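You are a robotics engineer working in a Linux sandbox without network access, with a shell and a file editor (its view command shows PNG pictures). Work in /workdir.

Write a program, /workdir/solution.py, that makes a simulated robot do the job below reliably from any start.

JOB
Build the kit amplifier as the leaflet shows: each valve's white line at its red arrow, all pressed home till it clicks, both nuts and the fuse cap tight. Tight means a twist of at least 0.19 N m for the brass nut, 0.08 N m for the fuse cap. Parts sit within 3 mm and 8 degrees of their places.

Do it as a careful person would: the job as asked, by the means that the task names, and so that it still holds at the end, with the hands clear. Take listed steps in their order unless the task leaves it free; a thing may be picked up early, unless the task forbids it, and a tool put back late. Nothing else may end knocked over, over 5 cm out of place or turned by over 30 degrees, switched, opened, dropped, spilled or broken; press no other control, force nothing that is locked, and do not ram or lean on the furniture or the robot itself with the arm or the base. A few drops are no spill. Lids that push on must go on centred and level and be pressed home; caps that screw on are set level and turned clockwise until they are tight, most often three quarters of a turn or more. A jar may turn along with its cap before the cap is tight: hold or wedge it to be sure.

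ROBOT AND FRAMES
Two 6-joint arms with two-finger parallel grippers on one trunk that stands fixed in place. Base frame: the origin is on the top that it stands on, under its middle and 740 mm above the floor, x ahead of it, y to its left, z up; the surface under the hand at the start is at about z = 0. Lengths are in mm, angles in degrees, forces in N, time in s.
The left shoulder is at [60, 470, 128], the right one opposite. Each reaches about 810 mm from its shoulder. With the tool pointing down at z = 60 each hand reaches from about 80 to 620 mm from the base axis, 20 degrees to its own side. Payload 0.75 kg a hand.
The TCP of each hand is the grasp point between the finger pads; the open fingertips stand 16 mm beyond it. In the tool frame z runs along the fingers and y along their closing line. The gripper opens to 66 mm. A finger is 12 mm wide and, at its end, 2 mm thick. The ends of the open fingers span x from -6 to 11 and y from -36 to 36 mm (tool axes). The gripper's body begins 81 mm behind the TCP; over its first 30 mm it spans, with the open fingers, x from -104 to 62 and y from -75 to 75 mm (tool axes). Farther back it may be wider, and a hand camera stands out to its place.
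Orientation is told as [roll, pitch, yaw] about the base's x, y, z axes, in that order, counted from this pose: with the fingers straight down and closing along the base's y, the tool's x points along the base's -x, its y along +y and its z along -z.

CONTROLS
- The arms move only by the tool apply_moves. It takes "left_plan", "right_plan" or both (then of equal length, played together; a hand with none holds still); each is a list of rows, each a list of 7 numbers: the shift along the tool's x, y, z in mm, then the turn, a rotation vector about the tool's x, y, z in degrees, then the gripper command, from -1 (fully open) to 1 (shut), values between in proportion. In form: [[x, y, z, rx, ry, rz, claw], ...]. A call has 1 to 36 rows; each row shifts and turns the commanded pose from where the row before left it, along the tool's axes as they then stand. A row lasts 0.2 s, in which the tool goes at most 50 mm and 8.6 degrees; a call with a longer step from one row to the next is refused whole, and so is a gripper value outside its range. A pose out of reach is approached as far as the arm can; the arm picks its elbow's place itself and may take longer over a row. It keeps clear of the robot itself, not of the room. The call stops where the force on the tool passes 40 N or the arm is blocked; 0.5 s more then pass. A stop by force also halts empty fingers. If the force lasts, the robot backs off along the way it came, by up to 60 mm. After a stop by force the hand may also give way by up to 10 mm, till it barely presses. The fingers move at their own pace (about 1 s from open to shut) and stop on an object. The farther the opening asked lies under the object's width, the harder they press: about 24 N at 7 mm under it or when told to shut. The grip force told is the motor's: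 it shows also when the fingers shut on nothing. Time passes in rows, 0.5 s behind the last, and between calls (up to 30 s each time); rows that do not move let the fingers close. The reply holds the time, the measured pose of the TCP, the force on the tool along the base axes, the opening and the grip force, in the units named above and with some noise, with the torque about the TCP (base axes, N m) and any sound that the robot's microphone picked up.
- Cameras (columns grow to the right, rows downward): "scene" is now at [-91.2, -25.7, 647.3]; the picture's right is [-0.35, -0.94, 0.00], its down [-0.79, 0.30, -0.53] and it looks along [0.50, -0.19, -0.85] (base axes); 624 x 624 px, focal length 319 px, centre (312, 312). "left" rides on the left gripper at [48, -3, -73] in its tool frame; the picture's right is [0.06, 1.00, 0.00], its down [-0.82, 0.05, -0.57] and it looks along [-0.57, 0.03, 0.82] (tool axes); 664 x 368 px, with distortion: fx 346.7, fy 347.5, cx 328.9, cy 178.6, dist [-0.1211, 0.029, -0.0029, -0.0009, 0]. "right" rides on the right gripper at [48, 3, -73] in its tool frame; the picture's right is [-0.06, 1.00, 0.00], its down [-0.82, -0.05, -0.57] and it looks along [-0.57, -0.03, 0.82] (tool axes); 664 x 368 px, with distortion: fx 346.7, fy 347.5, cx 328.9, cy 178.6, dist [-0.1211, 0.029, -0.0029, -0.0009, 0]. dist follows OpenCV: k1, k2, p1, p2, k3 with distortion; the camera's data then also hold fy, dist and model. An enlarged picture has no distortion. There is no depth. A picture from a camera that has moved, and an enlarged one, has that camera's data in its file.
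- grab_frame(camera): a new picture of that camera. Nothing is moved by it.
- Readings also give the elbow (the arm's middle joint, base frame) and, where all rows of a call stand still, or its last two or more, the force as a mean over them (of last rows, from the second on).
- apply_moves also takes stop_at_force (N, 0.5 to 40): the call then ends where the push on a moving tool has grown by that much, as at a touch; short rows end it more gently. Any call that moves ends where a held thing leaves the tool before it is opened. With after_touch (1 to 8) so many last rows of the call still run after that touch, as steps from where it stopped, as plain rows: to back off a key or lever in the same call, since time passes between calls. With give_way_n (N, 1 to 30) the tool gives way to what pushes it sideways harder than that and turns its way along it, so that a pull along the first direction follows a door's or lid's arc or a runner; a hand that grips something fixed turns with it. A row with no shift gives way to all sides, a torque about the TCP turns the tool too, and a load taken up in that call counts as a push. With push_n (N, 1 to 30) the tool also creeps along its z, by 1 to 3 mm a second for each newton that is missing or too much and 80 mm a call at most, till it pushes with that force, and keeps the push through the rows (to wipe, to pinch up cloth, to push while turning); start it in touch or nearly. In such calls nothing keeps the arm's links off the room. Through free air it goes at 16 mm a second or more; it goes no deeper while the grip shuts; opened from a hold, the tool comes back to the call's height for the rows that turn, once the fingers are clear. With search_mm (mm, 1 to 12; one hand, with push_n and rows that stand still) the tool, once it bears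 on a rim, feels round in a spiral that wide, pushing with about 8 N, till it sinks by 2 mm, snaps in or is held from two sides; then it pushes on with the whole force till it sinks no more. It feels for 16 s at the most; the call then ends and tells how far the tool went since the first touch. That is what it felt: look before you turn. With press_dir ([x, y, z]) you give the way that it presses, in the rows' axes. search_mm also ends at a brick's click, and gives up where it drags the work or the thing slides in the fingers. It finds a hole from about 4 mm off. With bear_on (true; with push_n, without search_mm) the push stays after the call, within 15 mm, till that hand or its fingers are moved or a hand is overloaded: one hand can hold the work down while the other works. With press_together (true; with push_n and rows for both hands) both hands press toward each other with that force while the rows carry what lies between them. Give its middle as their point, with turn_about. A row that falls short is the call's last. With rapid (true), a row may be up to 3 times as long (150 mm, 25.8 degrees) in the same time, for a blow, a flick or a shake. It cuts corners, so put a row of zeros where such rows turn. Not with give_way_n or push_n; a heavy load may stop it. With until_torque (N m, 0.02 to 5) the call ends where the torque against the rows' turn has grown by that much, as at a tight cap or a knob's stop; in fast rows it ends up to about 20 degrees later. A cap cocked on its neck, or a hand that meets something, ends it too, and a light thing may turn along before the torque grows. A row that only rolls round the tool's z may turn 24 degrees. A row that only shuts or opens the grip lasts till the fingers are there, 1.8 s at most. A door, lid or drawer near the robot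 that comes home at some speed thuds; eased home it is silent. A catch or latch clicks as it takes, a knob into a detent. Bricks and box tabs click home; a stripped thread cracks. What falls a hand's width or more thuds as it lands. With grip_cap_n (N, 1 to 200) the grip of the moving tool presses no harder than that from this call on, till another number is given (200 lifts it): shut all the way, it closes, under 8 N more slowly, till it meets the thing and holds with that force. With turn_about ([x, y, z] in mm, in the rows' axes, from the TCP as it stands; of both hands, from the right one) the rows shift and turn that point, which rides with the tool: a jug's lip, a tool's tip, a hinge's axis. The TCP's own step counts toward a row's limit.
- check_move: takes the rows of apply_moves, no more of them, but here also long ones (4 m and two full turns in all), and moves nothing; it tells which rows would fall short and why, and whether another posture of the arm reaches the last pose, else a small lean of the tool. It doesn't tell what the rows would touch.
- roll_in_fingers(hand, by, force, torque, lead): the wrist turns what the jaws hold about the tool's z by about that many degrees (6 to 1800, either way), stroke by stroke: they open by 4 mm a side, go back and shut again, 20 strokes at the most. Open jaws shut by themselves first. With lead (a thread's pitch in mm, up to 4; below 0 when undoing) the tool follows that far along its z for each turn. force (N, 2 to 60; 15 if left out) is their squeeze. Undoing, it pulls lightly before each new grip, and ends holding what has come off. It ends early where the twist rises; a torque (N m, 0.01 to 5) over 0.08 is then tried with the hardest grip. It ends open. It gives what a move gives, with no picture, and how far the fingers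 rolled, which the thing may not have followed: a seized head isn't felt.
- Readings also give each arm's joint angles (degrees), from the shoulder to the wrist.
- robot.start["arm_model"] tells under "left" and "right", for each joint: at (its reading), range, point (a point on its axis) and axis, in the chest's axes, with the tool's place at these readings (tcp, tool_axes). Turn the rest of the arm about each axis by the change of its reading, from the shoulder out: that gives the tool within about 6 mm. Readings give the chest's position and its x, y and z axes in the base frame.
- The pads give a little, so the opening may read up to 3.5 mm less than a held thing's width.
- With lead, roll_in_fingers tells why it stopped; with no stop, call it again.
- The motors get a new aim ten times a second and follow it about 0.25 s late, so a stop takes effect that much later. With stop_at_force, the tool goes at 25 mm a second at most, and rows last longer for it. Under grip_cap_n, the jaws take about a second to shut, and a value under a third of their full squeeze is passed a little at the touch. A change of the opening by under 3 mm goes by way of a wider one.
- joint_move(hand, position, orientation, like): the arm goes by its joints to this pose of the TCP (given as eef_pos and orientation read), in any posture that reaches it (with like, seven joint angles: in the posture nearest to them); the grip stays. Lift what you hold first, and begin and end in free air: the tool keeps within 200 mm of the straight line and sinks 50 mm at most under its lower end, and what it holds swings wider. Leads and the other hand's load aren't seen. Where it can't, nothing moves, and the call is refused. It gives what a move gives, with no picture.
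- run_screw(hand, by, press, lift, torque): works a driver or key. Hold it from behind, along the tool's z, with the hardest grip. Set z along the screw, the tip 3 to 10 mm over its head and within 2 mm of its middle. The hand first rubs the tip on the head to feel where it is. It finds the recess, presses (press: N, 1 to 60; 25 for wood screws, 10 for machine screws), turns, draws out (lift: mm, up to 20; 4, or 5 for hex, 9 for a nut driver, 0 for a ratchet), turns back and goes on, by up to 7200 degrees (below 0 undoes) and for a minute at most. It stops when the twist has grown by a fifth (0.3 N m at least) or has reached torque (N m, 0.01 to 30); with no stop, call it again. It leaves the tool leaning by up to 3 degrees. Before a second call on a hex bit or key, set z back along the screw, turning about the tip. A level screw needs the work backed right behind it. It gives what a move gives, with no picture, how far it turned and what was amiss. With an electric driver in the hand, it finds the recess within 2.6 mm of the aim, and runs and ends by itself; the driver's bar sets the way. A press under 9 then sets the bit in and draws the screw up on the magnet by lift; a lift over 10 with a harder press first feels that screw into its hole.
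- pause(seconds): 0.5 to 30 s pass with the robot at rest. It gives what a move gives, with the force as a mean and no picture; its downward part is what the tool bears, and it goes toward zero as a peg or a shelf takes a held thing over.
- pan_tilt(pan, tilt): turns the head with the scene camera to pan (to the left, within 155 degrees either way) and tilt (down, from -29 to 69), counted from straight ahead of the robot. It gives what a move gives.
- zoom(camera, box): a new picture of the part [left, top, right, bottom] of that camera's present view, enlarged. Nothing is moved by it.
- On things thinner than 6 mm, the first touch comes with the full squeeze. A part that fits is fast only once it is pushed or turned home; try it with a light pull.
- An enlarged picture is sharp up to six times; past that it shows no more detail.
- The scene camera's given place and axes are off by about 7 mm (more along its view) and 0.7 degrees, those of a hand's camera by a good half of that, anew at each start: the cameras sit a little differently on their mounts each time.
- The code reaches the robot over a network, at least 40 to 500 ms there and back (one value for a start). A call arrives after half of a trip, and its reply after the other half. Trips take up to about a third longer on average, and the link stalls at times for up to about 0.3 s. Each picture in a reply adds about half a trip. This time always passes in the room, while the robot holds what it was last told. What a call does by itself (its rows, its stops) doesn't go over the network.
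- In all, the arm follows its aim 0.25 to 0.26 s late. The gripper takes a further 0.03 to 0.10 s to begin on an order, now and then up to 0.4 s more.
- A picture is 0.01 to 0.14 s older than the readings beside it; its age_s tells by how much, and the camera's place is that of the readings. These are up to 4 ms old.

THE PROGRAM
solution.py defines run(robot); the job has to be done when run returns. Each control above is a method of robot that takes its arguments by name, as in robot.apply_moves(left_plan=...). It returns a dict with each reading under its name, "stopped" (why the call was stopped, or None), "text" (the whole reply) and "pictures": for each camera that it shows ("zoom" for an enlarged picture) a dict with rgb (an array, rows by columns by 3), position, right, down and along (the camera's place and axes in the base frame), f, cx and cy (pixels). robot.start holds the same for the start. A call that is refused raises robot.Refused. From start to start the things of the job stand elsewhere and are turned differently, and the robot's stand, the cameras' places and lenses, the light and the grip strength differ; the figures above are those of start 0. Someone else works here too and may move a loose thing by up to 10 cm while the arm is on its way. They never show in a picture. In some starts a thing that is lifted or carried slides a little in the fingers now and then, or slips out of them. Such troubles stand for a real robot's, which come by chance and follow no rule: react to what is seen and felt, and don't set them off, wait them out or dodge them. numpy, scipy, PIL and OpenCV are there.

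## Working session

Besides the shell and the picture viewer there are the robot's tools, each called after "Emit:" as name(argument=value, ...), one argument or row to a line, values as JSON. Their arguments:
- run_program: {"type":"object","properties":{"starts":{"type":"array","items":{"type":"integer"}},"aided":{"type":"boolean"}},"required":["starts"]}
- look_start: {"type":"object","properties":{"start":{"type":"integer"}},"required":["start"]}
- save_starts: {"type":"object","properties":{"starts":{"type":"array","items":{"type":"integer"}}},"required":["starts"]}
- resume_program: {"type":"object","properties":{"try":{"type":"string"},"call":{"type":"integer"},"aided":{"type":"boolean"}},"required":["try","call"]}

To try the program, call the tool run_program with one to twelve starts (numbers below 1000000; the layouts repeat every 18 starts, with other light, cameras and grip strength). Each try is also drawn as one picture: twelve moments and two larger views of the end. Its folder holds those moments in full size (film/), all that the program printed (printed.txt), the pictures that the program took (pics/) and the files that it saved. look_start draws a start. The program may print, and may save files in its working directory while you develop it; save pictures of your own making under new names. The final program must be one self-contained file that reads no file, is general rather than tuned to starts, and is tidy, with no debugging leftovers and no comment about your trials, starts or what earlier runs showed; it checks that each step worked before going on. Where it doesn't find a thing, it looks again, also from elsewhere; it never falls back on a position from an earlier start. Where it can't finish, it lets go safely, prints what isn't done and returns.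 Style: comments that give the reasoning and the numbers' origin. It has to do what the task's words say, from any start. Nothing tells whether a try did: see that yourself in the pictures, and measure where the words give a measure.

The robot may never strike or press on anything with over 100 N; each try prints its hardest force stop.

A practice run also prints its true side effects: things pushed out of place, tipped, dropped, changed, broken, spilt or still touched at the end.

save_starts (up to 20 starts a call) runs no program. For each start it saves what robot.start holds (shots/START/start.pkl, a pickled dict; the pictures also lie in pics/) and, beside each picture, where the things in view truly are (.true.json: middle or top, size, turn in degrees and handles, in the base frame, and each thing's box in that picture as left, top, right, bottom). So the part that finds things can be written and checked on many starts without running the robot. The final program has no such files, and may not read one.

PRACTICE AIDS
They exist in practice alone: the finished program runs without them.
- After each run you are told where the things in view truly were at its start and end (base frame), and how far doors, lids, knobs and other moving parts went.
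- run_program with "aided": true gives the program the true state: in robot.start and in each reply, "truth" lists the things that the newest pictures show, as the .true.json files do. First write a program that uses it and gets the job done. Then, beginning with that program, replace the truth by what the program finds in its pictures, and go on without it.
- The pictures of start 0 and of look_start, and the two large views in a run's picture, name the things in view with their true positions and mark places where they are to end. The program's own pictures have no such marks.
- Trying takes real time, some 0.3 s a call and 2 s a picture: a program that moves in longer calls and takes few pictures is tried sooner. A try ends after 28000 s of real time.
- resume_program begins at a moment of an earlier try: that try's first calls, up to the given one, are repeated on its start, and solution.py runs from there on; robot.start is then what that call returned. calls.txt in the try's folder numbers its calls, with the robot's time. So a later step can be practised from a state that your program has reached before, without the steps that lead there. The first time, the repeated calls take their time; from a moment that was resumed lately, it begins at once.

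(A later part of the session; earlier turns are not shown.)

```bash
cd /workdir && sed -n 140,310p src/38_finding.py; sed -n 60,232p src/20_edges.py
```

```text
    @property
    def solid(self):
        return self.kind.solid(self.pose)

    @property
    def upright(self):
        return lean(self.pose) < 12

    def overlaps(self, other):
        return any(b.solid.gap(put(a.pose, a.kind.points * (0.5, 0.5, 1)))[12:-12].min() < -1
                   for a, b in ((self, other), (other, self)))


# How far a rough match may be off, along and about the part's own axes.
STANDING, FALLEN = (4, 4, 0.01, 0.01, 0.01, 0.01), (6, 6, 6, 8, 8, 0.01)


def in_the_way(solids, view, kind, pose):
    """The solids that may hide some of a part."""
    middle = put(pose, kind.middle)
    return [solid for solid in solids if solid.gap([middle])[0] > 0
            and (solid.low < np.maximum(middle + kind.height, view.eye)).all()
            and (solid.high > np.minimum(middle - kind.height, view.eye)).all()]


def sighting(views, kind, pose, spread, solids):
    """A part fitted to the views from a rough pose, and scored."""
    hiding = in_the_way(solids, views[0], kind, pose)
    reaches = max(views[0].scale(pose[:3, 3]) / 1.7, 1) * np.array([4, 3, 2, 2])
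    pose = Fit(views, seen_outline(kind, hiding), pose, spread, reaches).pose
    return Part(kind, pose, likeness(views, kind, pose, hiding))


def recognised(view, kind, pose, spread, solids, reach):
    """A part that should be within reach mm of a pose, fitted from there and from the best match."""
    middle, scale = put(pose, kind.middle), view.scale(put(pose, kind.middle))
    outline = seen_outline(kind, in_the_way(solids, view, kind, pose))(view, pose)
    guesses = [pose]
    if len(outline):
        offset = EdgeMap(view, 0.8 * scale).best(moved(pose, outline), reach * scale)[1]
        guesses.append(shift(*(view.on_level(view.project(middle) + offset, middle[2]) - middle)) @ pose)
    return max((sighting([view], kind, guess, spread, solids) for guess in guesses),
               key=lambda part: part.score)


def shaken(views, part, solids):
    """The best fit round about a fallen part's: its many like edges can hold a fit awry."""
    kind = part.kind
    for _ in range(2):
        about = part.pose @ shift(*kind.middle)
        shakes = np.vstack([np.diag([0, 0, 4, 6, 8, 0])[2:5] * sign for sign in (-1, 1)])
        part = max([part] + [sighting(views, kind, about @ twist(x) @ shift(*-kind.middle), FALLEN,
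                                      solids) for x in shakes], key=lambda part: part.score)
    return part


def find_parts(views, wanted, zone, supports, racks, known, level=0.0):
    """The parts that views show in a zone at a level, no more of a kind than wanted says.

    supports are the solids of the furniture, racks the racks with their poses, and known the
    parts that are accounted for. What stands clearly is taken first; the kinds that are still
    missing then are sought in every attitude, among the edges that nothing explains.
    """
    def standing(kind):
        poses = matches(edges, kind, [shift(z=level)], zone, spacing, 0.12)
        holes = [pose @ shift(0, y, z) for rack, pose in racks
                 for y, _, z, kinds in rack.holes if kind in kinds]
        parts = [sighting(views, kind, pose, STANDING, solids())
                 for pose in distinct(poses, kind, 10, 3)]
        return [part for part in parts if clearances(supports, [part.pose], kind.points) > -6] + [
            sighting(views, kind, pose, STANDING, solids()) for pose in holes
            if zone[0] < pose[0, 3] < zone[1] and zone[2] < pose[1, 3] < zone[3]]

    def fallen(kind):
        poses = matches(edges, kind, [lifted(pose, level) for pose in tipped(kind)], zone,
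                        2 * spacing, 0.05)
        parts = [sighting(views, kind, pose, FALLEN, solids()) for pose in distinct(poses, kind, 50, 6, 8)]
        for part in sorted(parts, key=lambda part: -part.score)[:5]:
            part = shaken(views, part, solids())
            if len(views) == 1:
                part.pose = rested(kind, part.pose, view.eye, supports)
            if clearances(supports, [part.pose], kind.points) > -4:
                yield part

    def merit(part):
        """Squat parts seldom fall over, and their few edges fit in many places."""
        doubt = 0.35 if part.kind is FUSE else 0.25 if part.kind.height < 50 else 0
        return part.score - doubt * (not part.upright)

    def take(parts, least):
        for part in sorted(parts, key=merit, reverse=True):
            kind = part.kind
            if (merit(part) > least and kind in missing()
                    and not any(part.overlaps(other) for other in known + found)):
                # Edges that a part just taken explains or hides no longer count for this one.
                hiding = in_the_way(solids(), view, kind, part.pose)
                part.score = min(part.score, likeness(views, kind, part.pose, hiding) + 0.1)
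                if merit(part) > least:
                    found.append(part)

    def missing():
        return [kind for kind in wanted if sum(part.kind is kind for part in found) < wanted[kind]]

    def solids():
        return supports + [part.solid for part in known + found]

    view, found = views[0], []
    ground = view.on_level(view.centre, level)
    scale, spacing = view.scale(ground), min(length(ground - view.eye) / 14, 45)
    view = view.without([solid for solid in supports if solid.high[2] > level + 20])
    edges = EdgeMap(view, 1.1 * scale)
    take([part for kind in missing() for part in standing(kind)], 0.6)
    if missing():
        edges = EdgeMap(view.without([part.solid for part in known + found]), 1.5 * scale)
        take([part for kind in missing() for part in standing(kind)], 0.52)
        take([part for kind in missing() for part in (*standing(kind), *fallen(kind))], 0.42)
    return found


# A valve's white line runs up its base: the base's radius, and the heights between which to look.
BASES = {RECTIFIER: (16.2, 13, 26), POWER_VALVE: (16.2, 13, 26), SMALL_VALVE: (10.5, 8, 11.3)}
DEGREES = np.arange(360)


def ridges(view, rings, width):
    """For each degree round some rings, how much lighter it is than both its sides."""
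    tone = np.median(view.sample(view.project(rings)).min(-1), 0)
    tone = np.mean([np.roll(tone, k) for k in range(-int(width / 4), int(width / 4) + 1)], 0)
    sides = np.roll(tone, int(width)), np.roll(tone, -int(width))
    return tone - np.maximum(*sides), tone - np.minimum(*sides)


def peak(values, near, span):
    """The middle of the hump of some values by degree that lies within a span of a degree."""
    around = near + np.arange(-span, span + 1)
    values = np.nan_to_num(values[around % 360])
    weights = np.maximum(values - 0.4 * values.max(), 0) + 1e-9
    return weights @ around / weights.sum()


def line_contrast(view, kind, pose):
    """How clearly a white line of 2.2 mm shows at each degree round a valve; NaN where unseen."""
    radius, low, high = BASES[kind]
    rings = np.array([moved(pose, arc(0, 0, z, radius, 360, -0.5, 359.5))[:, :3]
                      for z in np.linspace(low, high, 5)])
    facing = heading(put(inverse(pose), view.eye))
    seen = (abs(wrap(DEGREES - facing)) < 58) & view.shows(view.project(rings)).all(0)
    return np.where(seen, ridges(view, rings, np.degrees(2.2 / radius))[0], np.nan)


def pointer_turn(view, pose):
    """How far a knob's black pointer lies from the +y of its pose; None if it doesn't show."""
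    rings = np.array([moved(pose, arc(0, 0, KNOB.height, r, 360, -0.5, 359.5))[:, :3]
                      for r in np.linspace(6, 10, 5)])
    darkness = -ridges(view, rings, 18)[1]
    return wrap(peak(darkness, darkness.argmax(), 15) - 90) if darkness.max() > 25 else None


def agreed_line(contrasts):
    """The degree at which all views that have it in sight show a line (None if there is none),
    and whether two of them do. The line's contrast is 40 and more, the grain's under 10."""
    nearby = np.fmax.reduce([np.roll(contrasts, k, 1) for k in range(-4, 5)]) + 0 * contrasts
    least = np.nan_to_num(np.fmin.reduce(nearby))
    best = least.argmax()
    if least[best] < 14:
        return None, False
    seeing = contrasts[np.isfinite(contrasts[:, best])]
    return np.mean([peak(view, best, 14) for view in seeing]), len(seeing) > 1
        return self.eye + rays * (z - self.eye[2]) / np.minimum(rays[..., 2:], -0.05)

    def scale(self, point):
        """Pixels to the millimetre at a point."""
        return self.focal[0] / max((point - self.eye) @ self.pose[:3, 2], 1.0)

    def shows(self, pixels, border=3):
        inside = ((pixels > border) & (pixels < self.size - 1 - border)).all(-1)
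        at = np.clip(pixels, 0, self.size - 1).astype(int)
        return inside & (self.covered[at[..., 1], at[..., 0]] == 0)

    def cover(self, points):
        """Marks what a convex thing with these corners hides."""
        ahead = put(inverse(self.pose), points)[:, 2] > 5
        if ahead.sum() > 2:
            hull = cv2.convexHull(self.project(points[ahead]).round().astype(np.int32))
            cv2.fillConvexPoly(self.covered, hull, 1)

    def without(self, solids):
        """The same view with what these solids fill left out."""
        view = copy.copy(self)
        view.covered = self.covered.copy()
        for solid in solids:
            view.cover(solid.corners())
        return view

    def sample(self, pixels, image=None):
        at = np.atleast_2d(pixels).astype(np.float32)
        at = at if at.ndim == 3 else at[:, None]
        values = cv2.remap(self.tone if image is None else image, at[..., 0], at[..., 1],
                           cv2.INTER_LINEAR, borderMode=cv2.BORDER_REPLICATE)
        return values.reshape(pixels.shape[:-1] + (-1,))


# An outline is an array with a row for each sample of an edge: its place and the edge's way.

def arc(x, y, z, radius, count, start=0, end=360):
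    a = np.radians(start + (np.arange(count) + 0.5) / count * (end - start))
    c, s = np.cos(a), np.sin(a)
    return np.stack([x + radius * c, y + radius * s, z + 0 * c, -s, c, 0 * c], 1)


def stroke(a, b, count):
    a, b = np.array(a, float), np.array(b, float)
    share = (np.arange(count)[:, None] + 0.5) / count
    return np.hstack([a + share * (b - a), np.tile(unit(b - a), (count, 1))])


def moved(pose, outline):
    return np.hstack([put(pose, outline[:, :3]), outline[:, 3:] @ pose[:3, :3].T])


def in_picture(view, outline):
    """Pixels and edge normals of an outline that is given in the base frame."""
    pixels = view.project(outline[:, :3])
    along = unit(view.project(outline[:, :3] + 0.1 * outline[:, 3:]) - pixels)
    return pixels, np.stack([-along[:, 1], along[:, 0]], 1)


def nearest_edges(view, pixels, normals, reach):
    """Offset along each normal to the most likely edge within reach, and that edge's weight."""
    steps = np.arange(-reach - 1, reach + 1.01, 0.5)
    lines = pixels[:, None] + steps[:, None] * normals[:, None]
    side = normals[:, None, ::-1] * (1.2, -1.2)
    profile = (view.sample(lines + side) + view.sample(lines - side)) / 2
    slope = length(profile[:, 2:] - profile[:, :-2])
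    steps, middle = steps[2:-2], slope[:, 1:-1]
    peak = (middle >= slope[:, 2:]) & (middle > slope[:, :-2])
    # A strong edge counts no more than a clear one (slope 15), so that nearness decides.
    merit = peak * np.minimum(middle, 15) * np.exp(-0.5 * (steps / (0.6 * reach)) ** 2)
    row, best = np.arange(len(pixels)), merit.argmax(1)
    a, b, c = slope[row, best], slope[row, best + 1], slope[row, best + 2]
    offset = steps[best] + np.clip(0.25 * (a - c) / np.minimum(a - 2 * b + c, -1e-6), -0.5, 0.5)
    return offset, np.clip((b - 2) / 8, 0, 1) * (merit.max(1) > 0)


class Fit:
    """A shape's pose fitted to the edges in some views.

    outline(view, pose) gives the edges that the view should show, in the shape's own frame.
    spread is how far the pose may lie from the guess: six deviations along the shape's axes,
    or their covariance. reaches are the search widths in pixels, one for each round.
    """

    def __init__(self, views, outline, guess, spread, reaches=(5, 4, 3, 2, 2), start=None):
        spread = np.asarray(spread, float)
        prior = np.diag(spread ** -2) if spread.ndim == 1 else np.linalg.inv(spread)
        self.pose = guess if start is None else start
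        for reach in reaches:
            rows = np.vstack([self.measure(v, outline(v, self.pose), reach) for v in views])
            slopes, offsets, weights = rows[:, :6], rows[:, 6], rows[:, 7]
            drift, step = untwist(inverse(guess) @ self.pose), np.zeros(6)
            for _ in range(4):
                miss = offsets - slopes @ step
                robust = weights / (1 + (miss / (0.3 * reach)) ** 2) ** 2
                # Neighbouring samples share their errors: each counts as good to 1 pixel only.
                self.information = slopes.T @ (robust[:, None] * slopes)
                step = np.linalg.solve(self.information + prior,
                                       slopes.T @ (robust * offsets) - prior @ drift)
            self.pose = self.pose @ twist(step)
        self.covariance = np.linalg.inv(self.information + prior)
        self.count = len(rows)
        self.hits = (weights * (abs(miss) < 0.9)).sum()
        self.support = self.hits / max(self.count, 1)

    def measure(self, view, outline, reach):
        placed = moved(self.pose, outline)
        pixels, normals = in_picture(view, placed)
        keep = view.shows(pixels)
        if not keep.any():
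            return np.zeros((0, 8))
        offsets, weights = nearest_edges(view, pixels[keep], normals[keep], reach)
        slopes = np.stack([((view.project(placed[keep, :3] + 0.1 * axis) - pixels[keep])
                            * normals[keep]).sum(1) / 0.1 for axis in self.pose[:3, :3].T], 1)
        turning = np.radians(np.cross(outline[keep, :3], slopes))
        return np.column_stack([slopes, turning, offsets, weights])


def doubled(normals):
    x, y = normals.T
    return np.stack([x * x - y * y, 2 * x * y], 1).astype(np.float32)


class EdgeMap:
    """A view's edges, shrunk and blurred, for sliding outlines over them.

    An outline scores +1 on clear edges of its own direction and -1 on edges across it, so that
    a tangle of other edges gives no more than plain ground does.
    """

    MARGIN = 120

    def __init__(self, view, shrink, blur=0.6):
        self.view, self.shrink = view, shrink
        field = cv2.GaussianBlur(view.field * (view.covered == 0)[..., None], (0, 0), blur * shrink)
        scaling = np.array([[1 / shrink, 0, self.MARGIN], [0, 1 / shrink, self.MARGIN]])
        field = cv2.warpAffine(field, scaling, (view.size / shrink).astype(int) + 2 * self.MARGIN)
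        # Wood grain has a direction all over, which must not pass for an edge.
        field -= cv2.GaussianBlur(field, (0, 0), 4)
        self.field = np.ascontiguousarray(field.transpose(2, 0, 1))

    def busy(self, point, half):
        """Whether there are clear edges of all directions round a point: more than lines give."""
        scale = self.view.scale(point) / self.shrink
        x, y = self.view.project(point) / self.shrink + self.MARGIN
        x0, x1, y0, y1 = np.maximum([x, x, y, y] + half * scale * np.array([-1, 1, -1, 1]), 0).astype(int)
        slanted = self.field[1, y0:y1, x0:x1]
        return min((slanted > 0.3).sum(), (slanted < -0.3).sum()) > 3 * scale

    def best(self, outline, reach):
        """The best mean score of an outline (base frame) within reach pixels, and its shift."""
        pixels, normals = in_picture(self.view, outline)
        n = min(int(reach / self.shrink) + 1, self.MARGIN // 2)
        side, count = 2 * n + 1, len(pixels)
        windows = np.lib.stride_tricks.sliding_window_view(self.field, (side, side), (1, 2))
        x, y = np.clip(np.round(pixels / self.shrink).astype(int) + self.MARGIN - n,
                       0, np.array(windows.shape[2:0:-1]) - 1).T
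        scores = doubled(normals).ravel() @ windows[[0, 1], y[:, None], x[:, None]].reshape(-1, side ** 2)
        row, column = divmod(scores.argmax(), side)
        return scores.max() / max(count, 1), np.array([column - n, row - n]) * self.shrink


def agreement(view, outline):
    """The score of each sample of an outline (base frame) that the view shows, with a play of
    0.6 mm to either side for what the shapes leave out."""
    pixels, normals = in_picture(view, outline)
    keep = view.shows(pixels)
    if not keep.any():
        return np.zeros(0)
    play = max(0.6 * view.scale(outline[:, :3].mean(0)), 0.7)
    lines = pixels[keep, None] + np.array([-play, 0, play])[:, None] * normals[keep, None]
    scores = (view.sample(lines, view.field) * doubled(normals[keep])[:, None]).sum(2)
    return (scores.max(1) + scores.mean(1)) / 2
```

```bash
cd /workdir && python3 dev/lg.py 022_start49 248 520 -v | grep -v -E "slide|DIPTEST|contrast|find_line|chassis" | cut -c1-175 | head -90
```

```text
384 #248  look check_hold 0.66 mv [-0.2 0.4 0.1] turn 0.1 w 19.7 t-m [-0.5 0.8 0.5] yaw 2 tilt 2 z [72.0, 130.0]
384 #248  HOLD change [0.3 -0.3 -0.1 0.1 -0.1 0 ]
392 #253  dip(5) -3.4 miss [-0.2 -0.5] [0.2 -0.1 3.8 0 -0.9 0.3] F [-0.9, -1.4, -2.5] [0.19, -0.15, -0.05] w 19.7 
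393 #254  heard: snap
393 #254  lower -2 [0.1 -0.1 0.3 -0.2 0.1 -0.1] F [0.2, 1.0, 0.8] [-0.17, 0.22, -0.03] w 19.7 
393 #254  inserted True ['snap'] tool lean 1
397 #258  look confirm 0.67 mv [0.3 0 -0.1] turn 0.7 w 38.5 t-m [-0.1 0.4 0.9] yaw 2 tilt 0 z [51.0, 108.0]
397 #258  mounted t-m [0.2 0.4 1. ] yaw 2 tilt 0 z [51.0, 108.0] likeness 0.67
397 #258 PICK small valve right at [317.5 -233.4 37.5] lean 0 tilt 0 open 39.0 score 0.65
404 #260  look locate 0.66 mv [0.6 -1. 0 ] turn 0.0 w 38.5 t-m [-0.1 0.9 -0.7] yaw -110 tilt 0 z [9.0, 66.0]
416 #269  line True
416 #269 MOUNT small valve [-35. -8.]
420 #271  look check_hold 0.62 mv [-0.3 -0.6 0.1] turn 0.0 w 19.5 t-m [0.2 0.6 0.5] yaw 1 tilt 0 z [73.0, 130.0]
430 #279  dip(7) -3.5 miss [0.2 -0.4] [-0.1 -0.2 3.7 0 0 0.3] F [2.9, 6.9, 1.6] [-0.07, -0.05, -0.08] w 19.5 
432 #280  heard: snap
432 #280  lower -2 [0.1 0 -0.1 0 0.1 0.3] F [-2.4, -5.1, -3.1] [-0.03, -0.11, -0.04] w 19.5 
432 #280  inserted True ['snap'] tool lean 0
436 #284  look confirm 0.62 mv [-0.2 0.5 -0.2] turn 0.6 w 39.1 t-m [-0.1 0 0.8] yaw 2 tilt 0 z [51.0, 108.0]
436 #284  mounted t-m [-0.2 0.5 1. ] yaw 2 tilt 0 z [51.0, 108.0] likeness 0.54
436 #284 PICK valve shield right at [91.6 -201.7 24. ] lean 0 tilt 0 open 46.0 score 0.84
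444 #286  look locate -0.26 mv [-0.6 -9.2 -0.1] turn 0.0 w 45.5 t-m [-10.5 -75.8 -0.1] yaw 26 tilt 0 z [0.0, 48.0]
444 #287 TROUBLE the valve shield is not where it was seen ['locate', 'pick', 'deliver', 'advance', 'build']
444 #287 RECOVER
444 #287 SURVEY
452 #298  missing [] racks 3 leaflets 2 fallen [] min score 0.59
452 #298 PICK valve shield right at [154.7 -115.3 24. ] lean 0 tilt 0 open 46.0 score 0.87
467 #300  look locate 0.74 mv [-1.1 0.2 0.1] turn 0.0 w 45.5 t-m [0.3 0.9 -0.1] yaw -60 tilt 0 z [0.0, 48.0]
481 #311 MOUNT valve shield [35. -8.]
485 #313  look check_hold 0.68 mv [0 -0.1 0.6] turn 0.1 w 26.5 t-m [-0.7 -0.3 0.9] yaw -60 tilt 0 z [121.0, 169.0]
492 #318  dip(4) -3.3 miss [-0.3 -0.5] [0.9 -2. 54.7 -0.8 -0.5 0.2] F [-3.5, -3.1, -1.0] [0.07, -0.05, 0.0] w 26.5 
498 #320  dip(2) -4.2 miss [0 -0.1] [0.4 -0.4 3.5 -0.5 -0.4 0.2] F [-1.6, -1.7, -3.5] [0.22, -0.11, -0.02] w 26.5 
499 #321  lower 2 [0.3 0.2 0.8 -0.2 -0.1 0 ] F [1.6, 4.5, 0.1] [0.01, 0.0, 0.0] w 26.5 
501 #322  heard: snap
501 #322  lower -2 [0.4 -0.2 -0.4 -0.2 -0.1 0 ] F [2.4, 3.5, 3.6] [-0.12, 0.22, -0.01] w 26.5 
501 #322  inserted True ['snap'] tool lean 0
503 #326  look confirm 0.62 mv [-0.2 0 0.7] turn 0.2 w 46.5 t-m [0.1 0.2 0.7] yaw -41 tilt 0 z [50.0, 98.0]
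503 #326  mounted t-m [0.2 0.4 0 ] yaw -41 tilt 0 z [50.0, 98.0] likeness 0.62
503 #326 PRESS HOME small valve right
512 #331  dip(3) -0.2 miss [-0.1 -0.5] F [-2.2, -4.4, 3.2] [0.04, -0.06, -0.05] w 0.0 
514 #332  pressed -0.2 []
520 #336  heard: pop
520 #336  dip(3) 0.8 miss [0.2 0.1] F [-3.9, -6.5, -1.5] [0.04, -0.06, -0.04] w 0.0 
521 #337 PRODTEST 3 0.8 ['pop']
526 #340  heard: snap
526 #340  dip(3) 0.0 miss [-0.4 -0.3] F [-4.1, -8.3, 1.0] [0.05, 0.0, -0.01] w 0.0 
528 #341 PRODTEST 6 0.0 ['snap']
537 #347  dip(6) 0.0 miss [-0.1 0.4] F [-1.1, -4.5, 4.3] [0.09, 0.04, 0.05] w 0.0 
538 #348 PRODTEST 9 0.0 []
544 #351  dip(3) -0.1 miss [0.2 0.4] F [-3.3, -4.6, 10.4] [-0.04, 0.12, 0.02] w 0.0 
546 #352  heard: pop
546 #352 PRODTEST 12 -0.1 ['pop']
553 #357  heard: snap
553 #357  dip(5) 0.9 miss [-0.1 0.3] F [-0.6, -0.7, -0.4] [-0.03, 0.1, 0.0] w 0.0 
554 #358  press 10 F [1.05, 2.1, 9.82] [-0.12, 0.19, 0.01] w 0.0 unsynced
556 #359 PRODTEST pop 0.0 ['snap']
567 #367  dip(7) -0.1 miss [-0.1 -0.6] F [0.7, 0.8, -1.2] [0.08, -0.04, -0.07] w 0.0 
568 #368 PRODTEST 2 -0.1 []
578 #375  dip(7) -0.1 miss [-0.5 0.1] F [1.1, 1.7, 2.1] [0.05, -0.02, -0.03] w 0.0 
580 #376 PRODTEST 4 -0.1 []
587 #380  dip(4) -0.1 miss [-0.6 -0.3] F [-2.0, -1.5, 1.4] [-0.03, -0.03, -0.06] w 0.0 
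588 #381 PRODTEST 6 -0.1 []
601 #390  dip(9) 0.2 miss [-1.6 -0.5] F [-1.6, -3.4, -1.6] [0.04, -0.08, -0.01] w 0.0 
602 #391  press 10 F [0.03, 1.09, 9.73] [-0.19, 0.11, -0.04] w 0.0 unsynced
604 #392  heard: pop
604 #392 PRODTEST pop 0.0 ['pop']
610 #396  heard: snap
610 #396  dip(3) -0.1 miss [-0.4 -0.5] F [0.0, 2.1, 2.1] [0.06, -0.03, -0.03] w 0.0 
612 #397 PRODTEST 3 -0.1 ['snap']
615 #399  dip(2) 0.1 miss [0.3 0.4] F [0.6, 0.4, 2.1] [0.12, 0.0, 0.07] w 0.0 
617 #400 PRODTEST 6 0.1 []
619 #401 PICK valve shield right at [82.3 -269.3 24. ] lean 0 tilt 12 open 46.0 score 0.74
624 #403  look locate 0.75 mv [-1. -0.4 -0.2] turn 0.0 w 46.5 t-m [-0.7 0.4 -0.1] yaw 26 tilt 0 z [0.0, 48.0]
631 #408 MOUNT valve shield [-35. -8.]
637 #410  look check_hold 0.64 mv [-0.2 -0.1 0.2] turn 0.1 w 26.7 t-m [0.7 0.7 1.2] yaw 27 tilt 0 z [123.0, 171.0]
651 #420  dip(9) -5.1 miss [0.5 0.5] [-0.3 0.5 52.9 0.4 -0.3 -0.1] F [0.7, 0.2, -1.5] [-0.06, 0.09, 0.06] w 27.0 
656 #422  dip(2) -4.5 miss [0.4 -0.1] [0.2 0.1 3.2 0.2 -0.2 -0.2] F [0.9, 3.1, -0.1] [-0.04, 0.09, 0.06] w 27.0 
657 #423  lower 2 [0.1 -0.2 0.8 0 -0.1 -0.3] F [3.1, 5.3, 0.4] [-0.13, 0.13, -0.01] w 27.0 
659 #424  heard: snap
659 #424  lower -2 [0 0.1 -1.1 -0.1 0.1 0 ] F [-3.4, -6.4, -1.2] [0.15, 0.06, 0.07] w 27.0 
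659 #424  inserted True ['snap'] tool lean 12
662 #428  look confirm 0.75 mv [-0.3 0 0.7] turn 0.3 w 45.9 t-m [-0.2 0.6 0.7] yaw -44 tilt 0 z [50.0, 98.0]
662 #428  mounted t-m [-0.2 0.5 0 ] yaw -44 tilt 0 z [50.0, 98.0] likeness 0.75
662 #428 PRESS HOME small valve right
673 #435  dip(5) -0.2 miss [0 0.] F [-1.7, -3.5, 1.9] [0.15, 0.02, 0.0] w 0.0 
675 #436  pressed -0.2 []
681 #441  dip(4) 0.1 miss [0.5 -0.3] F [0.0, 1.7, 2.2] [0.07, -0.02, 0.0] w 0.0 
683 #442 PRODTEST 3 0.1 []
690 #447  dip(5) 0.1 miss [-0.2 -0.7] F [2.7, 3.2, 4.8] [-0.07, 0.05, -0.03] w 0.0 
692 #448 PRODTEST 6 0.1 []
699 #452  dip(4) 0.0 miss [0 -0.6] F [-3.0, -4.5, 3.0] [0.05, -0.08, -0.05] w 0.0 
```

```bash
cd /workdir && python3 dev/lg.py 022_start53 39 92 -v | grep -v -E "slide|DIPTEST|contrast|find_line|chassis" | cut -c1-175 | head -16;  python3 dev/lg.py 022_start53 240 400 -v | grep -v -E "slide|DIPTEST|contrast|find_line|chassis" | cut -c1-175 | head -50
```

```text
68 #39  missing [] racks 3 leaflets 2 fallen [] min score 0.58
68 #39 PICK capacitor left at [246.9 290.4 29. ] lean 0 tilt 0 open 46.0 score 0.89
103 #41  look locate 0.78 mv [-2. -0.1 0 ] turn 0.0 w 45.9 t-m [-4.1 -0.2 0 ] yaw -61 tilt 0 z [0.0, 58.0]
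113 #46 MOUNT capacitor [-53. 62.]
118 #48  look check_hold 0.76 mv [-0.3 0 0.1] turn 0.1 w 26.8 t-m [-0.2 -0.4 0.2] yaw -62 tilt 0 z [72.0, 130.0]
132 #56  dip(7) -1.9 miss [-0.1 0.7] [0.5 0.3 6.3 -0.1 -0.3 0.2] F [-2.7, 5.6, -3.1] [-0.26, 0.01, -0.02] w 26.8 
144 #63  dip(6) 0.0 miss [0.4 -0.2] [2.7 0.3 8.2 -0.1 -0.8 0.1] F [1.6, -4.3, 3.6] [0.11, 0.03, 0.02] w 26.8 
154 #69  dip(5) 0.1 miss [-0.4 0.1] [0.5 -2.6 8.3 0 -0.7 -0.1] F [0.0, 1.8, 0.7] [0.09, 0.03, 0.01] w 26.8 
171 #79  dip(9) -1.7 miss [0.7 -1. ] [0.7 0.5 6.5 -0.3 -0.4 0 ] F [-0.2, 1.3, 0.1] [0.04, 0.02, -0.01] w 26.8 
181 #84  dip(4) -1.8 miss [-0.6 0 ] [1.5 0.1 6.4 0 -0.3 -0.1] F [3.5, -8.1, 4.9] [0.14, 0.04, -0.03] w 26.8 
187 #87  dip(2) -1.6 miss [0.3 0 ] [0.9 0 6.6 -0.1 -0.4 0 ] F [-0.5, 1.9, -1.2] [-0.2, 0.01, -0.08] w 26.8 
190 #90  look check_hold 0.76 mv [-0.3 -0.1 -0.1] turn 1.1 w 26.8 t-m [-1.5 0.8 0.6] yaw -62 tilt 0 z [68.0, 126.0]
190 #90  HOLD change [-0.3 -0.1 0.1 0.1 1.1 0 ]
195 #92  dip(2) -2.5 miss [0.2 0 ] [1.3 0.1 5.7 -0.4 -0.5 -0.1] F [2.1, -4.9, -0.8] [-0.25, -0.02, 0.01] w 26.8 
457 #242  look check_hold 0.57 mv [-0.1 0 0.1] turn 0.7 w 26.8 t-m [0.7 -1.1 -1.8] yaw -63 tilt 8 z [63.0, 125.0]
457 #242  HOLD change [0.4 0 -0.1 0 -0.7 0 ]
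464 #245  dip(3) 0.7 miss [-0.3 0.3] [1.4 -0.1 8.9 -0.2 -0.1 0.4] F [2.1, -5.0, 3.4] [0.06, 0.1, -0.05] w 26.8 
473 #250  dip(4) 1.6 miss [0 -0.4] [-0.5 -0.7 9.8 -0.6 -0.2 -0.3] F [-0.4, 1.8, 1.7] [-0.1, 0.07, 0.0] w 26.8 
483 #256  dip(5) -0.3 miss [-0.3 -0.1] [2.5 -0.4 7.9 -0.4 0.2 -0.1] F [2.1, -4.4, 1.6] [-0.01, 0.1, -0.03] w 26.8 
492 #261  dip(4) 1.2 miss [0.4 0.3] [0.9 0.3 9.4 -0.4 -0.1 -0.2] F [1.5, -7.6, 4.5] [0.09, 0.1, 0.03] w 26.8 
501 #266  dip(4) 1.7 miss [-0.3 -0.1] [-0.8 -1.3 9.9 -0.2 -0.1 -0.4] F [0.2, 1.7, 2.4] [-0.02, 0.06, 0.05] w 26.8 
508 #270  dip(3) -0.2 miss [0.1 0.4] [0.3 0.2 8. 0 0.3 -0.2] F [-0.4, -1.6, 3.2] [0.13, 0.01, 0.03] w 26.8 
520 #271  the left tool went since the first touch: [0.2, 1.1, -5.1] | heard: snap | stopped in row 2 (left hand): it sank and bears again, or is held from two sides
520 #271  press 8 {'search_mm': 5} [2.9 -0.1 2.4 -1.5 -2.8 0.2] F [2.14, -2.56, 9.23] [-0.05, -0.08, 0.0] w 26.8 unsynced
520 #271  inserted True ['snap'] tool lean 4
525 #276  look confirm 0.62 mv [-2.7 0.5 0.1] turn 0.4 w 45.5 t-m [0 0.4 1.4] yaw -113 tilt 5 z [51.0, 112.0]
525 #276  mounted t-m [2.2 -1.1 1.5] yaw -113 tilt 5 z [51.0, 112.0] likeness 0.49
525 #276 PICK capacitor left at [333.3 78.7 29. ] lean 0 tilt 12 open 46.0 score 0.89
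530 #278  look locate 0.80 mv [-0.9 0.6 0.2] turn 0.0 w 45.5 t-m [-2. 0.4 0 ] yaw -62 tilt 0 z [0.0, 58.0]
548 #288 MOUNT capacitor [53. 62.]
551 #290  look check_hold 0.74 mv [0.6 -0.1 0 ] turn 0.4 w 26.8 t-m [-0.5 1.3 0.4] yaw -63 tilt 1 z [68.0, 126.0]
561 #295  dip(4) 0.0 miss [0.4 -0.1] [0.5 -0.6 8.2 -0.7 -0.5 0.3] F [-0.6, 2.1, -1.5] [-0.19, -0.11, -0.02] w 26.8 
576 #304  dip(8) -0.5 miss [0.1 -0.5] [0.3 -0.5 7.7 -0.2 -0.1 0.6] F [-0.4, -0.4, -0.7] [-0.16, -0.13, 0.01] w 26.7 
587 #310  dip(5) -1.3 miss [-0.1 -0.1] [1.2 -1.6 6.9 0.1 0.3 0.4] F [-0.4, 1.0, -0.8] [-0.07, -0.1, 0.08] w 26.7 
595 #314  dip(3) -0.8 miss [-0.3 -0.3] [0.9 -1.2 7.4 -0.3 -0.2 0.2] F [-2.6, 2.4, -1.5] [-0.17, -0.17, 0.07] w 26.8 
604 #319  dip(4) -1.3 miss [0.4 0 ] [1. -1. 6.9 -0.2 -0.2 0.3] F [-1.6, 2.7, -1.7] [-0.25, -0.13, 0.01] w 26.8 
609 #322  dip(2) -1.2 miss [-0.4 0.1] [0.5 -0.6 7. 0 -0.1 0 ] F [0.9, -2.3, 0.4] [0.11, 0.0, 0.05] w 26.7 
617 #323  the left tool went since the first touch: [-0.8, 2.2, -6.5] | heard: snap | stopped in row 2 (left hand): it sank and bears again, or is held from two sides
617 #323  press 8 {'search_mm': 5} [1.1 -1.5 -0.5 -2.3 -1.9 0.7] F [2.49, -4.43, 8.59] [0.04, 0.06, -0.03] w 26.7 unsynced
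617 #323  inserted True ['snap'] tool lean 15
622 #328  look confirm 0.80 mv [-0.4 -0.1 0 ] turn 0.7 w 45.7 t-m [-0.5 1. 0.4] yaw -89 tilt 0 z [51.0, 109.0]
622 #328  mounted t-m [-0.4 0.6 0.5] yaw -89 tilt 0 z [51.0, 109.0] likeness 0.78
629 #330 END capacitor t-m [1.2 -1.1 1.5] yaw -113 tilt 5 z [51.0, 112.0]
629 #330 END capacitor t-m [-0.4 0.6 0.5] yaw -89 tilt 0 z [51.0, 109.0]
```

```bash
cd /workdir && cat dev/cj.py | head -30; python3 dev/cj.py 022_start53 290 323 | cut -c1-200
```

```text
"""cj.py RUN FROM TO [arm]: commanded against read joints"""
import sys,pickle,numpy as np
sys.path.insert(0,'/workdir/dev')
from lib import *
np.set_printoptions(precision=2,suppress=True,linewidth=200)
def track(run,name='right'):
    L=pickle.load(open('/workdir/runs/%s/calls.pkl'%run,'rb'))
    S=np.array([60,470 if name=='left' else -470,128.]); cmd=None
    for c in L:
        r=c['r']; kw=c['kw']
        if c['name']=='joint_move' and kw['hand']==name:
            cmd=frame(Rotation.from_euler('xyz',kw['orientation'],degrees=True).as_matrix(),kw['position'])@TOOL_DOWN
        elif c['name']=='apply_moves' and name+'_plan' in kw:
            if cmd is not None:
                for row in kw[name+'_plan']: cmd=cmd@twist(np.array(row[:6]))
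            if r['stopped'] or 'push_n' in kw: cmd=None
        else: continue
        st=frame(Rotation.from_euler('xyz',r[name+'_orientation'],degrees=True).as_matrix(),r[name+'_eef_pos'])@TOOL_DOWN
        yield c,st,joints(S,st),None if cmd is None else joints(S,cmd)
if __name__=='__main__':
    name=sys.argv[4] if len(sys.argv)>4 else 'right'
    last=None
    for c,st,q,qc in track(sys.argv[1],name):
        if int(sys.argv[2])<=c['n']<=int(sys.argv[3]):
            by=[b for b in c['by'] if b not in('send','play','follow','_','line')][0]
            print(c['n'],by[:7],len(c['kw'].get(name+'_plan',[])),st[:3,3].round(1),'dq',(q-last[0]).round(2) if last else q.round(0),'dcmd',(qc-last[1]).round(2) if last and qc is not None and last[1] is not None else '','F',c['r'][name+'_wrist_force'])
            last=q,qc
```

```bash
cd /workdir && python3 dev/cj.py 022_start53 289 323 left | cut -c1-200
```

```text
289 travel 14 [342.2 -10.6 112.5] dq [-58.  35.  61.  -5.  73.  19.] dcmd  F [-0.5, -0.2, -2.3]
292 dip 4 [343.7 -11.3 107.1] dq [ 0.03 -0.82  2.67  0.1  -3.48 -0.14] dcmd [-0.02 -0.52  2.1  -0.09 -2.73 -0.01] F [2.7, -4.9, -0.5]
293 settle 3 [342.7 -10.6 106.2] dq [-0.01 -0.29  0.69 -0.12 -0.47 -0.04] dcmd [-0.01 -0.33  0.64  0.01 -0.65 -0.11] F [0.4, -1.7, -1.4]
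294 settle 3 [344.2 -10.5 107. ] dq [ 0.19  0.01 -0.13 -0.16 -0.03  0.04] dcmd [ 0.05 -0.15  0.23 -0.12 -0.47 -0.04] F [1.0, 0.1, -1.0]
295 dip 8 [343.9 -10.9 103.3] dq [-0.04  0.34  0.1  -0.04 -0.22  0.01] dcmd [ 0.02  0.88 -0.02 -0.16 -0.03  0.04] F [-0.6, 2.1, -1.5]
296 undip 3 [344.1 -12.2 107.9] dq [-0.03 -0.41 -0.06 -0.09 -0.23 -0.12] dcmd [-0.04 -0.8   0.1  -0.04 -0.22  0.01] F [3.7, -6.0, 0.8]
297 dip 3 [343.4  -8.8 108.1] dq [ 0.02  0.29 -0.76  0.37  1.83  0.33] dcmd [-0.06  0.21 -0.67  0.3   1.16  0.15] F [-3.4, 7.1, -3.5]
298 settle 3 [341.5  -9.9 106.7] dq [-0.22  0.21 -0.11 -0.01  0.12 -0.11] dcmd [ 0.01  0.23 -0.43 -0.02  0.44  0.05] F [-3.6, 6.6, -2.6]
299 settle 3 [342.4  -9.6 107.5] dq [ 0.09 -0.07 -0.03  0.01 -0.02 -0.21] dcmd [ 0.01  0.08 -0.16 -0.01  0.12 -0.11] F [-4.2, 6.3, -2.5]
300 settle 3 [343.9 -11.1 107.5] dq [ 0.02  0.3  -0.5   0.08 -0.04 -0.21] dcmd [ 0.04  0.03 -0.03  0.01 -0.02 -0.21] F [3.2, -3.0, -0.3]
301 settle 3 [343.8 -11.  107.7] dq [-0.   -0.04  0.03  0.    0.01 -0.  ] dcmd [-0.01 -0.04  0.08  0.08 -0.04 -0.21] F [5.4, -8.5, 0.7]
302 settle 3 [343.7 -11.  108.4] dq [ 0.   -0.19  0.22 -0.05 -0.23 -0.07] dcmd [-0.   -0.02  0.05  0.    0.01 -0.  ] F [0.8, -0.9, -1.3]
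303 settle 3 [343.6 -10.3 106.9] dq [ 0.    0.04  0.2   0.08 -0.05 -0.11] dcmd [ 0.02 -0.1   0.23 -0.05 -0.23 -0.07] F [2.8, -2.7, 0.4]
304 dip 8 [343.8 -11.2 102.8] dq [-0.01  0.36  0.17 -0.09 -0.5  -0.03] dcmd [-0.05  0.9  -0.05  0.08 -0.04 -0.11] F [-0.4, -0.4, -0.7]
305 undip 3 [343.8 -11.7 108.1] dq [ 0.05 -0.59  0.11 -0.23 -0.18  0.09] dcmd [-0.01 -0.77  0.17 -0.09 -0.51 -0.03] F [1.1, -3.2, 0.4]
306 dip 3 [343.9 -11.  107.1] dq [-0.09  0.55 -0.9   0.44  1.17  0.12] dcmd [-0.02  0.3  -0.84  0.02  0.7   0.59] F [-2.3, 3.4, -3.0]
307 settle 3 [344.3 -11.6 107.4] dq [ 0.02  0.01 -0.05 -0.07 -0.15  0.05] dcmd [-0.07  0.15 -0.29  0.19  0.28 -0.38] F [-1.6, 3.6, -1.1]
308 settle 3 [344.3 -11.7 108.2] dq [-0.02  0.07 -0.29  0.04  0.31 -0.05] dcmd [ 0.03 -0.05  0.1  -0.07 -0.15  0.05] F [-3.7, 7.1, -2.9]
309 settle 3 [344.2 -12.6 108.2] dq [-0.05  0.18 -0.31 -0.01  0.13  0.04] dcmd [-0.01  0.17 -0.29  0.04  0.32 -0.05] F [0.4, -1.1, -0.8]
310 dip 8 [344.4 -13.  102. ] dq [ 0.04  0.66 -0.01 -0.13 -0.19 -0.17] dcmd [-0.01  0.93 -0.12 -0.01  0.14  0.04] F [-0.4, 1.0, -0.8]
311 undip 3 [344.8 -13.3 104.6] dq [ 0.01 -0.31  0.1   0.02 -0.22 -0.2 ] dcmd [ 0.04 -0.6  -0.01 -0.13 -0.2  -0.17] F [2.1, -1.3, -1.3]
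312 dip 3 [344.5 -11.5 108.6] dq [ 0.11 -0.91  0.89 -0.12 -0.46  0.73] dcmd [ 0.21 -0.77  0.97 -0.07 -0.54  0.71] F [1.0, -1.0, 0.2]
313 settle 3 [344.8 -10.9 106.8] dq [ 0.01  0.18 -0.02  0.14  0.1  -0.22] dcmd [ 0.02 -0.07  0.14 -0.04 -0.14 -0.18] F [-0.9, 1.0, -2.2]
314 dip 8 [344.1 -12.  102.5] dq [-0.06  0.32  0.27 -0.21 -0.53  0.06] dcmd [-0.06  0.93 -0.11  0.14  0.11 -0.22] F [-2.6, 2.4, -1.5]
315 undip 3 [344.4 -12.7 106.8] dq [ 0.02 -0.51  0.17 -0.11 -0.36 -0.06] dcmd [-0.06 -0.79  0.27 -0.21 -0.54  0.06] F [5.0, -7.2, 1.8]
316 dip 3 [341.1 -11.1 106.6] dq [-0.28 -0.03 -0.05  0.25  0.95  0.12] dcmd [-0.15 -0.23  0.02  0.16  0.43  0.05] F [0.8, -2.0, -1.5]
317 settle 3 [343.5 -10.1 107. ] dq [ 0.26 -0.01 -0.04 -0.   -0.05 -0.13] dcmd [ 0.01  0.08 -0.16 -0.01  0.16  0.  ] F [-1.7, 3.1, -2.0]
318 settle 3 [343.  -11.3 107.2] dq [-0.08  0.04 -0.07 -0.09 -0.15  0.15] dcmd [-0.03 -0.01  0.02 -0.   -0.05 -0.13] F [-1.3, 1.0, -0.9]
319 dip 8 [344.2 -12.  102. ] dq [ 0.03  0.6  -0.06  0.09 -0.35 -0.15] dcmd [ 0.04  0.82  0.09 -0.09 -0.14  0.15] F [-1.6, 2.7, -1.7]
320 undip 3 [343.4 -12.  105.5] dq [-0.   -0.41  0.09 -0.19  0.07  0.04] dcmd [ 0.03 -0.56 -0.07  0.09 -0.36 -0.15] F [-0.4, 0.4, -1.3]
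321 dip 3 [343.5 -11.  107.6] dq [-0.   -0.14 -0.2   0.21  0.48  0.19] dcmd [ 0.03 -0.22 -0.08 -0.01  0.46  0.28] F [-0.4, 0.4, -0.4]
322 dip 8 [343.9 -11.6 102.1] dq [ 0.01  0.6  -0.02 -0.02 -0.26  0.05] dcmd [-0.04  0.87 -0.03  0.03  0.09 -0.05] F [0.9, -2.3, 0.4]
323 press 2 [343.6 -10.3  94.4] dq [ 0.3  -2.07  5.55 -1.02 -6.26  0.22] dcmd  F [0.8, -2.0, 1.5]
```

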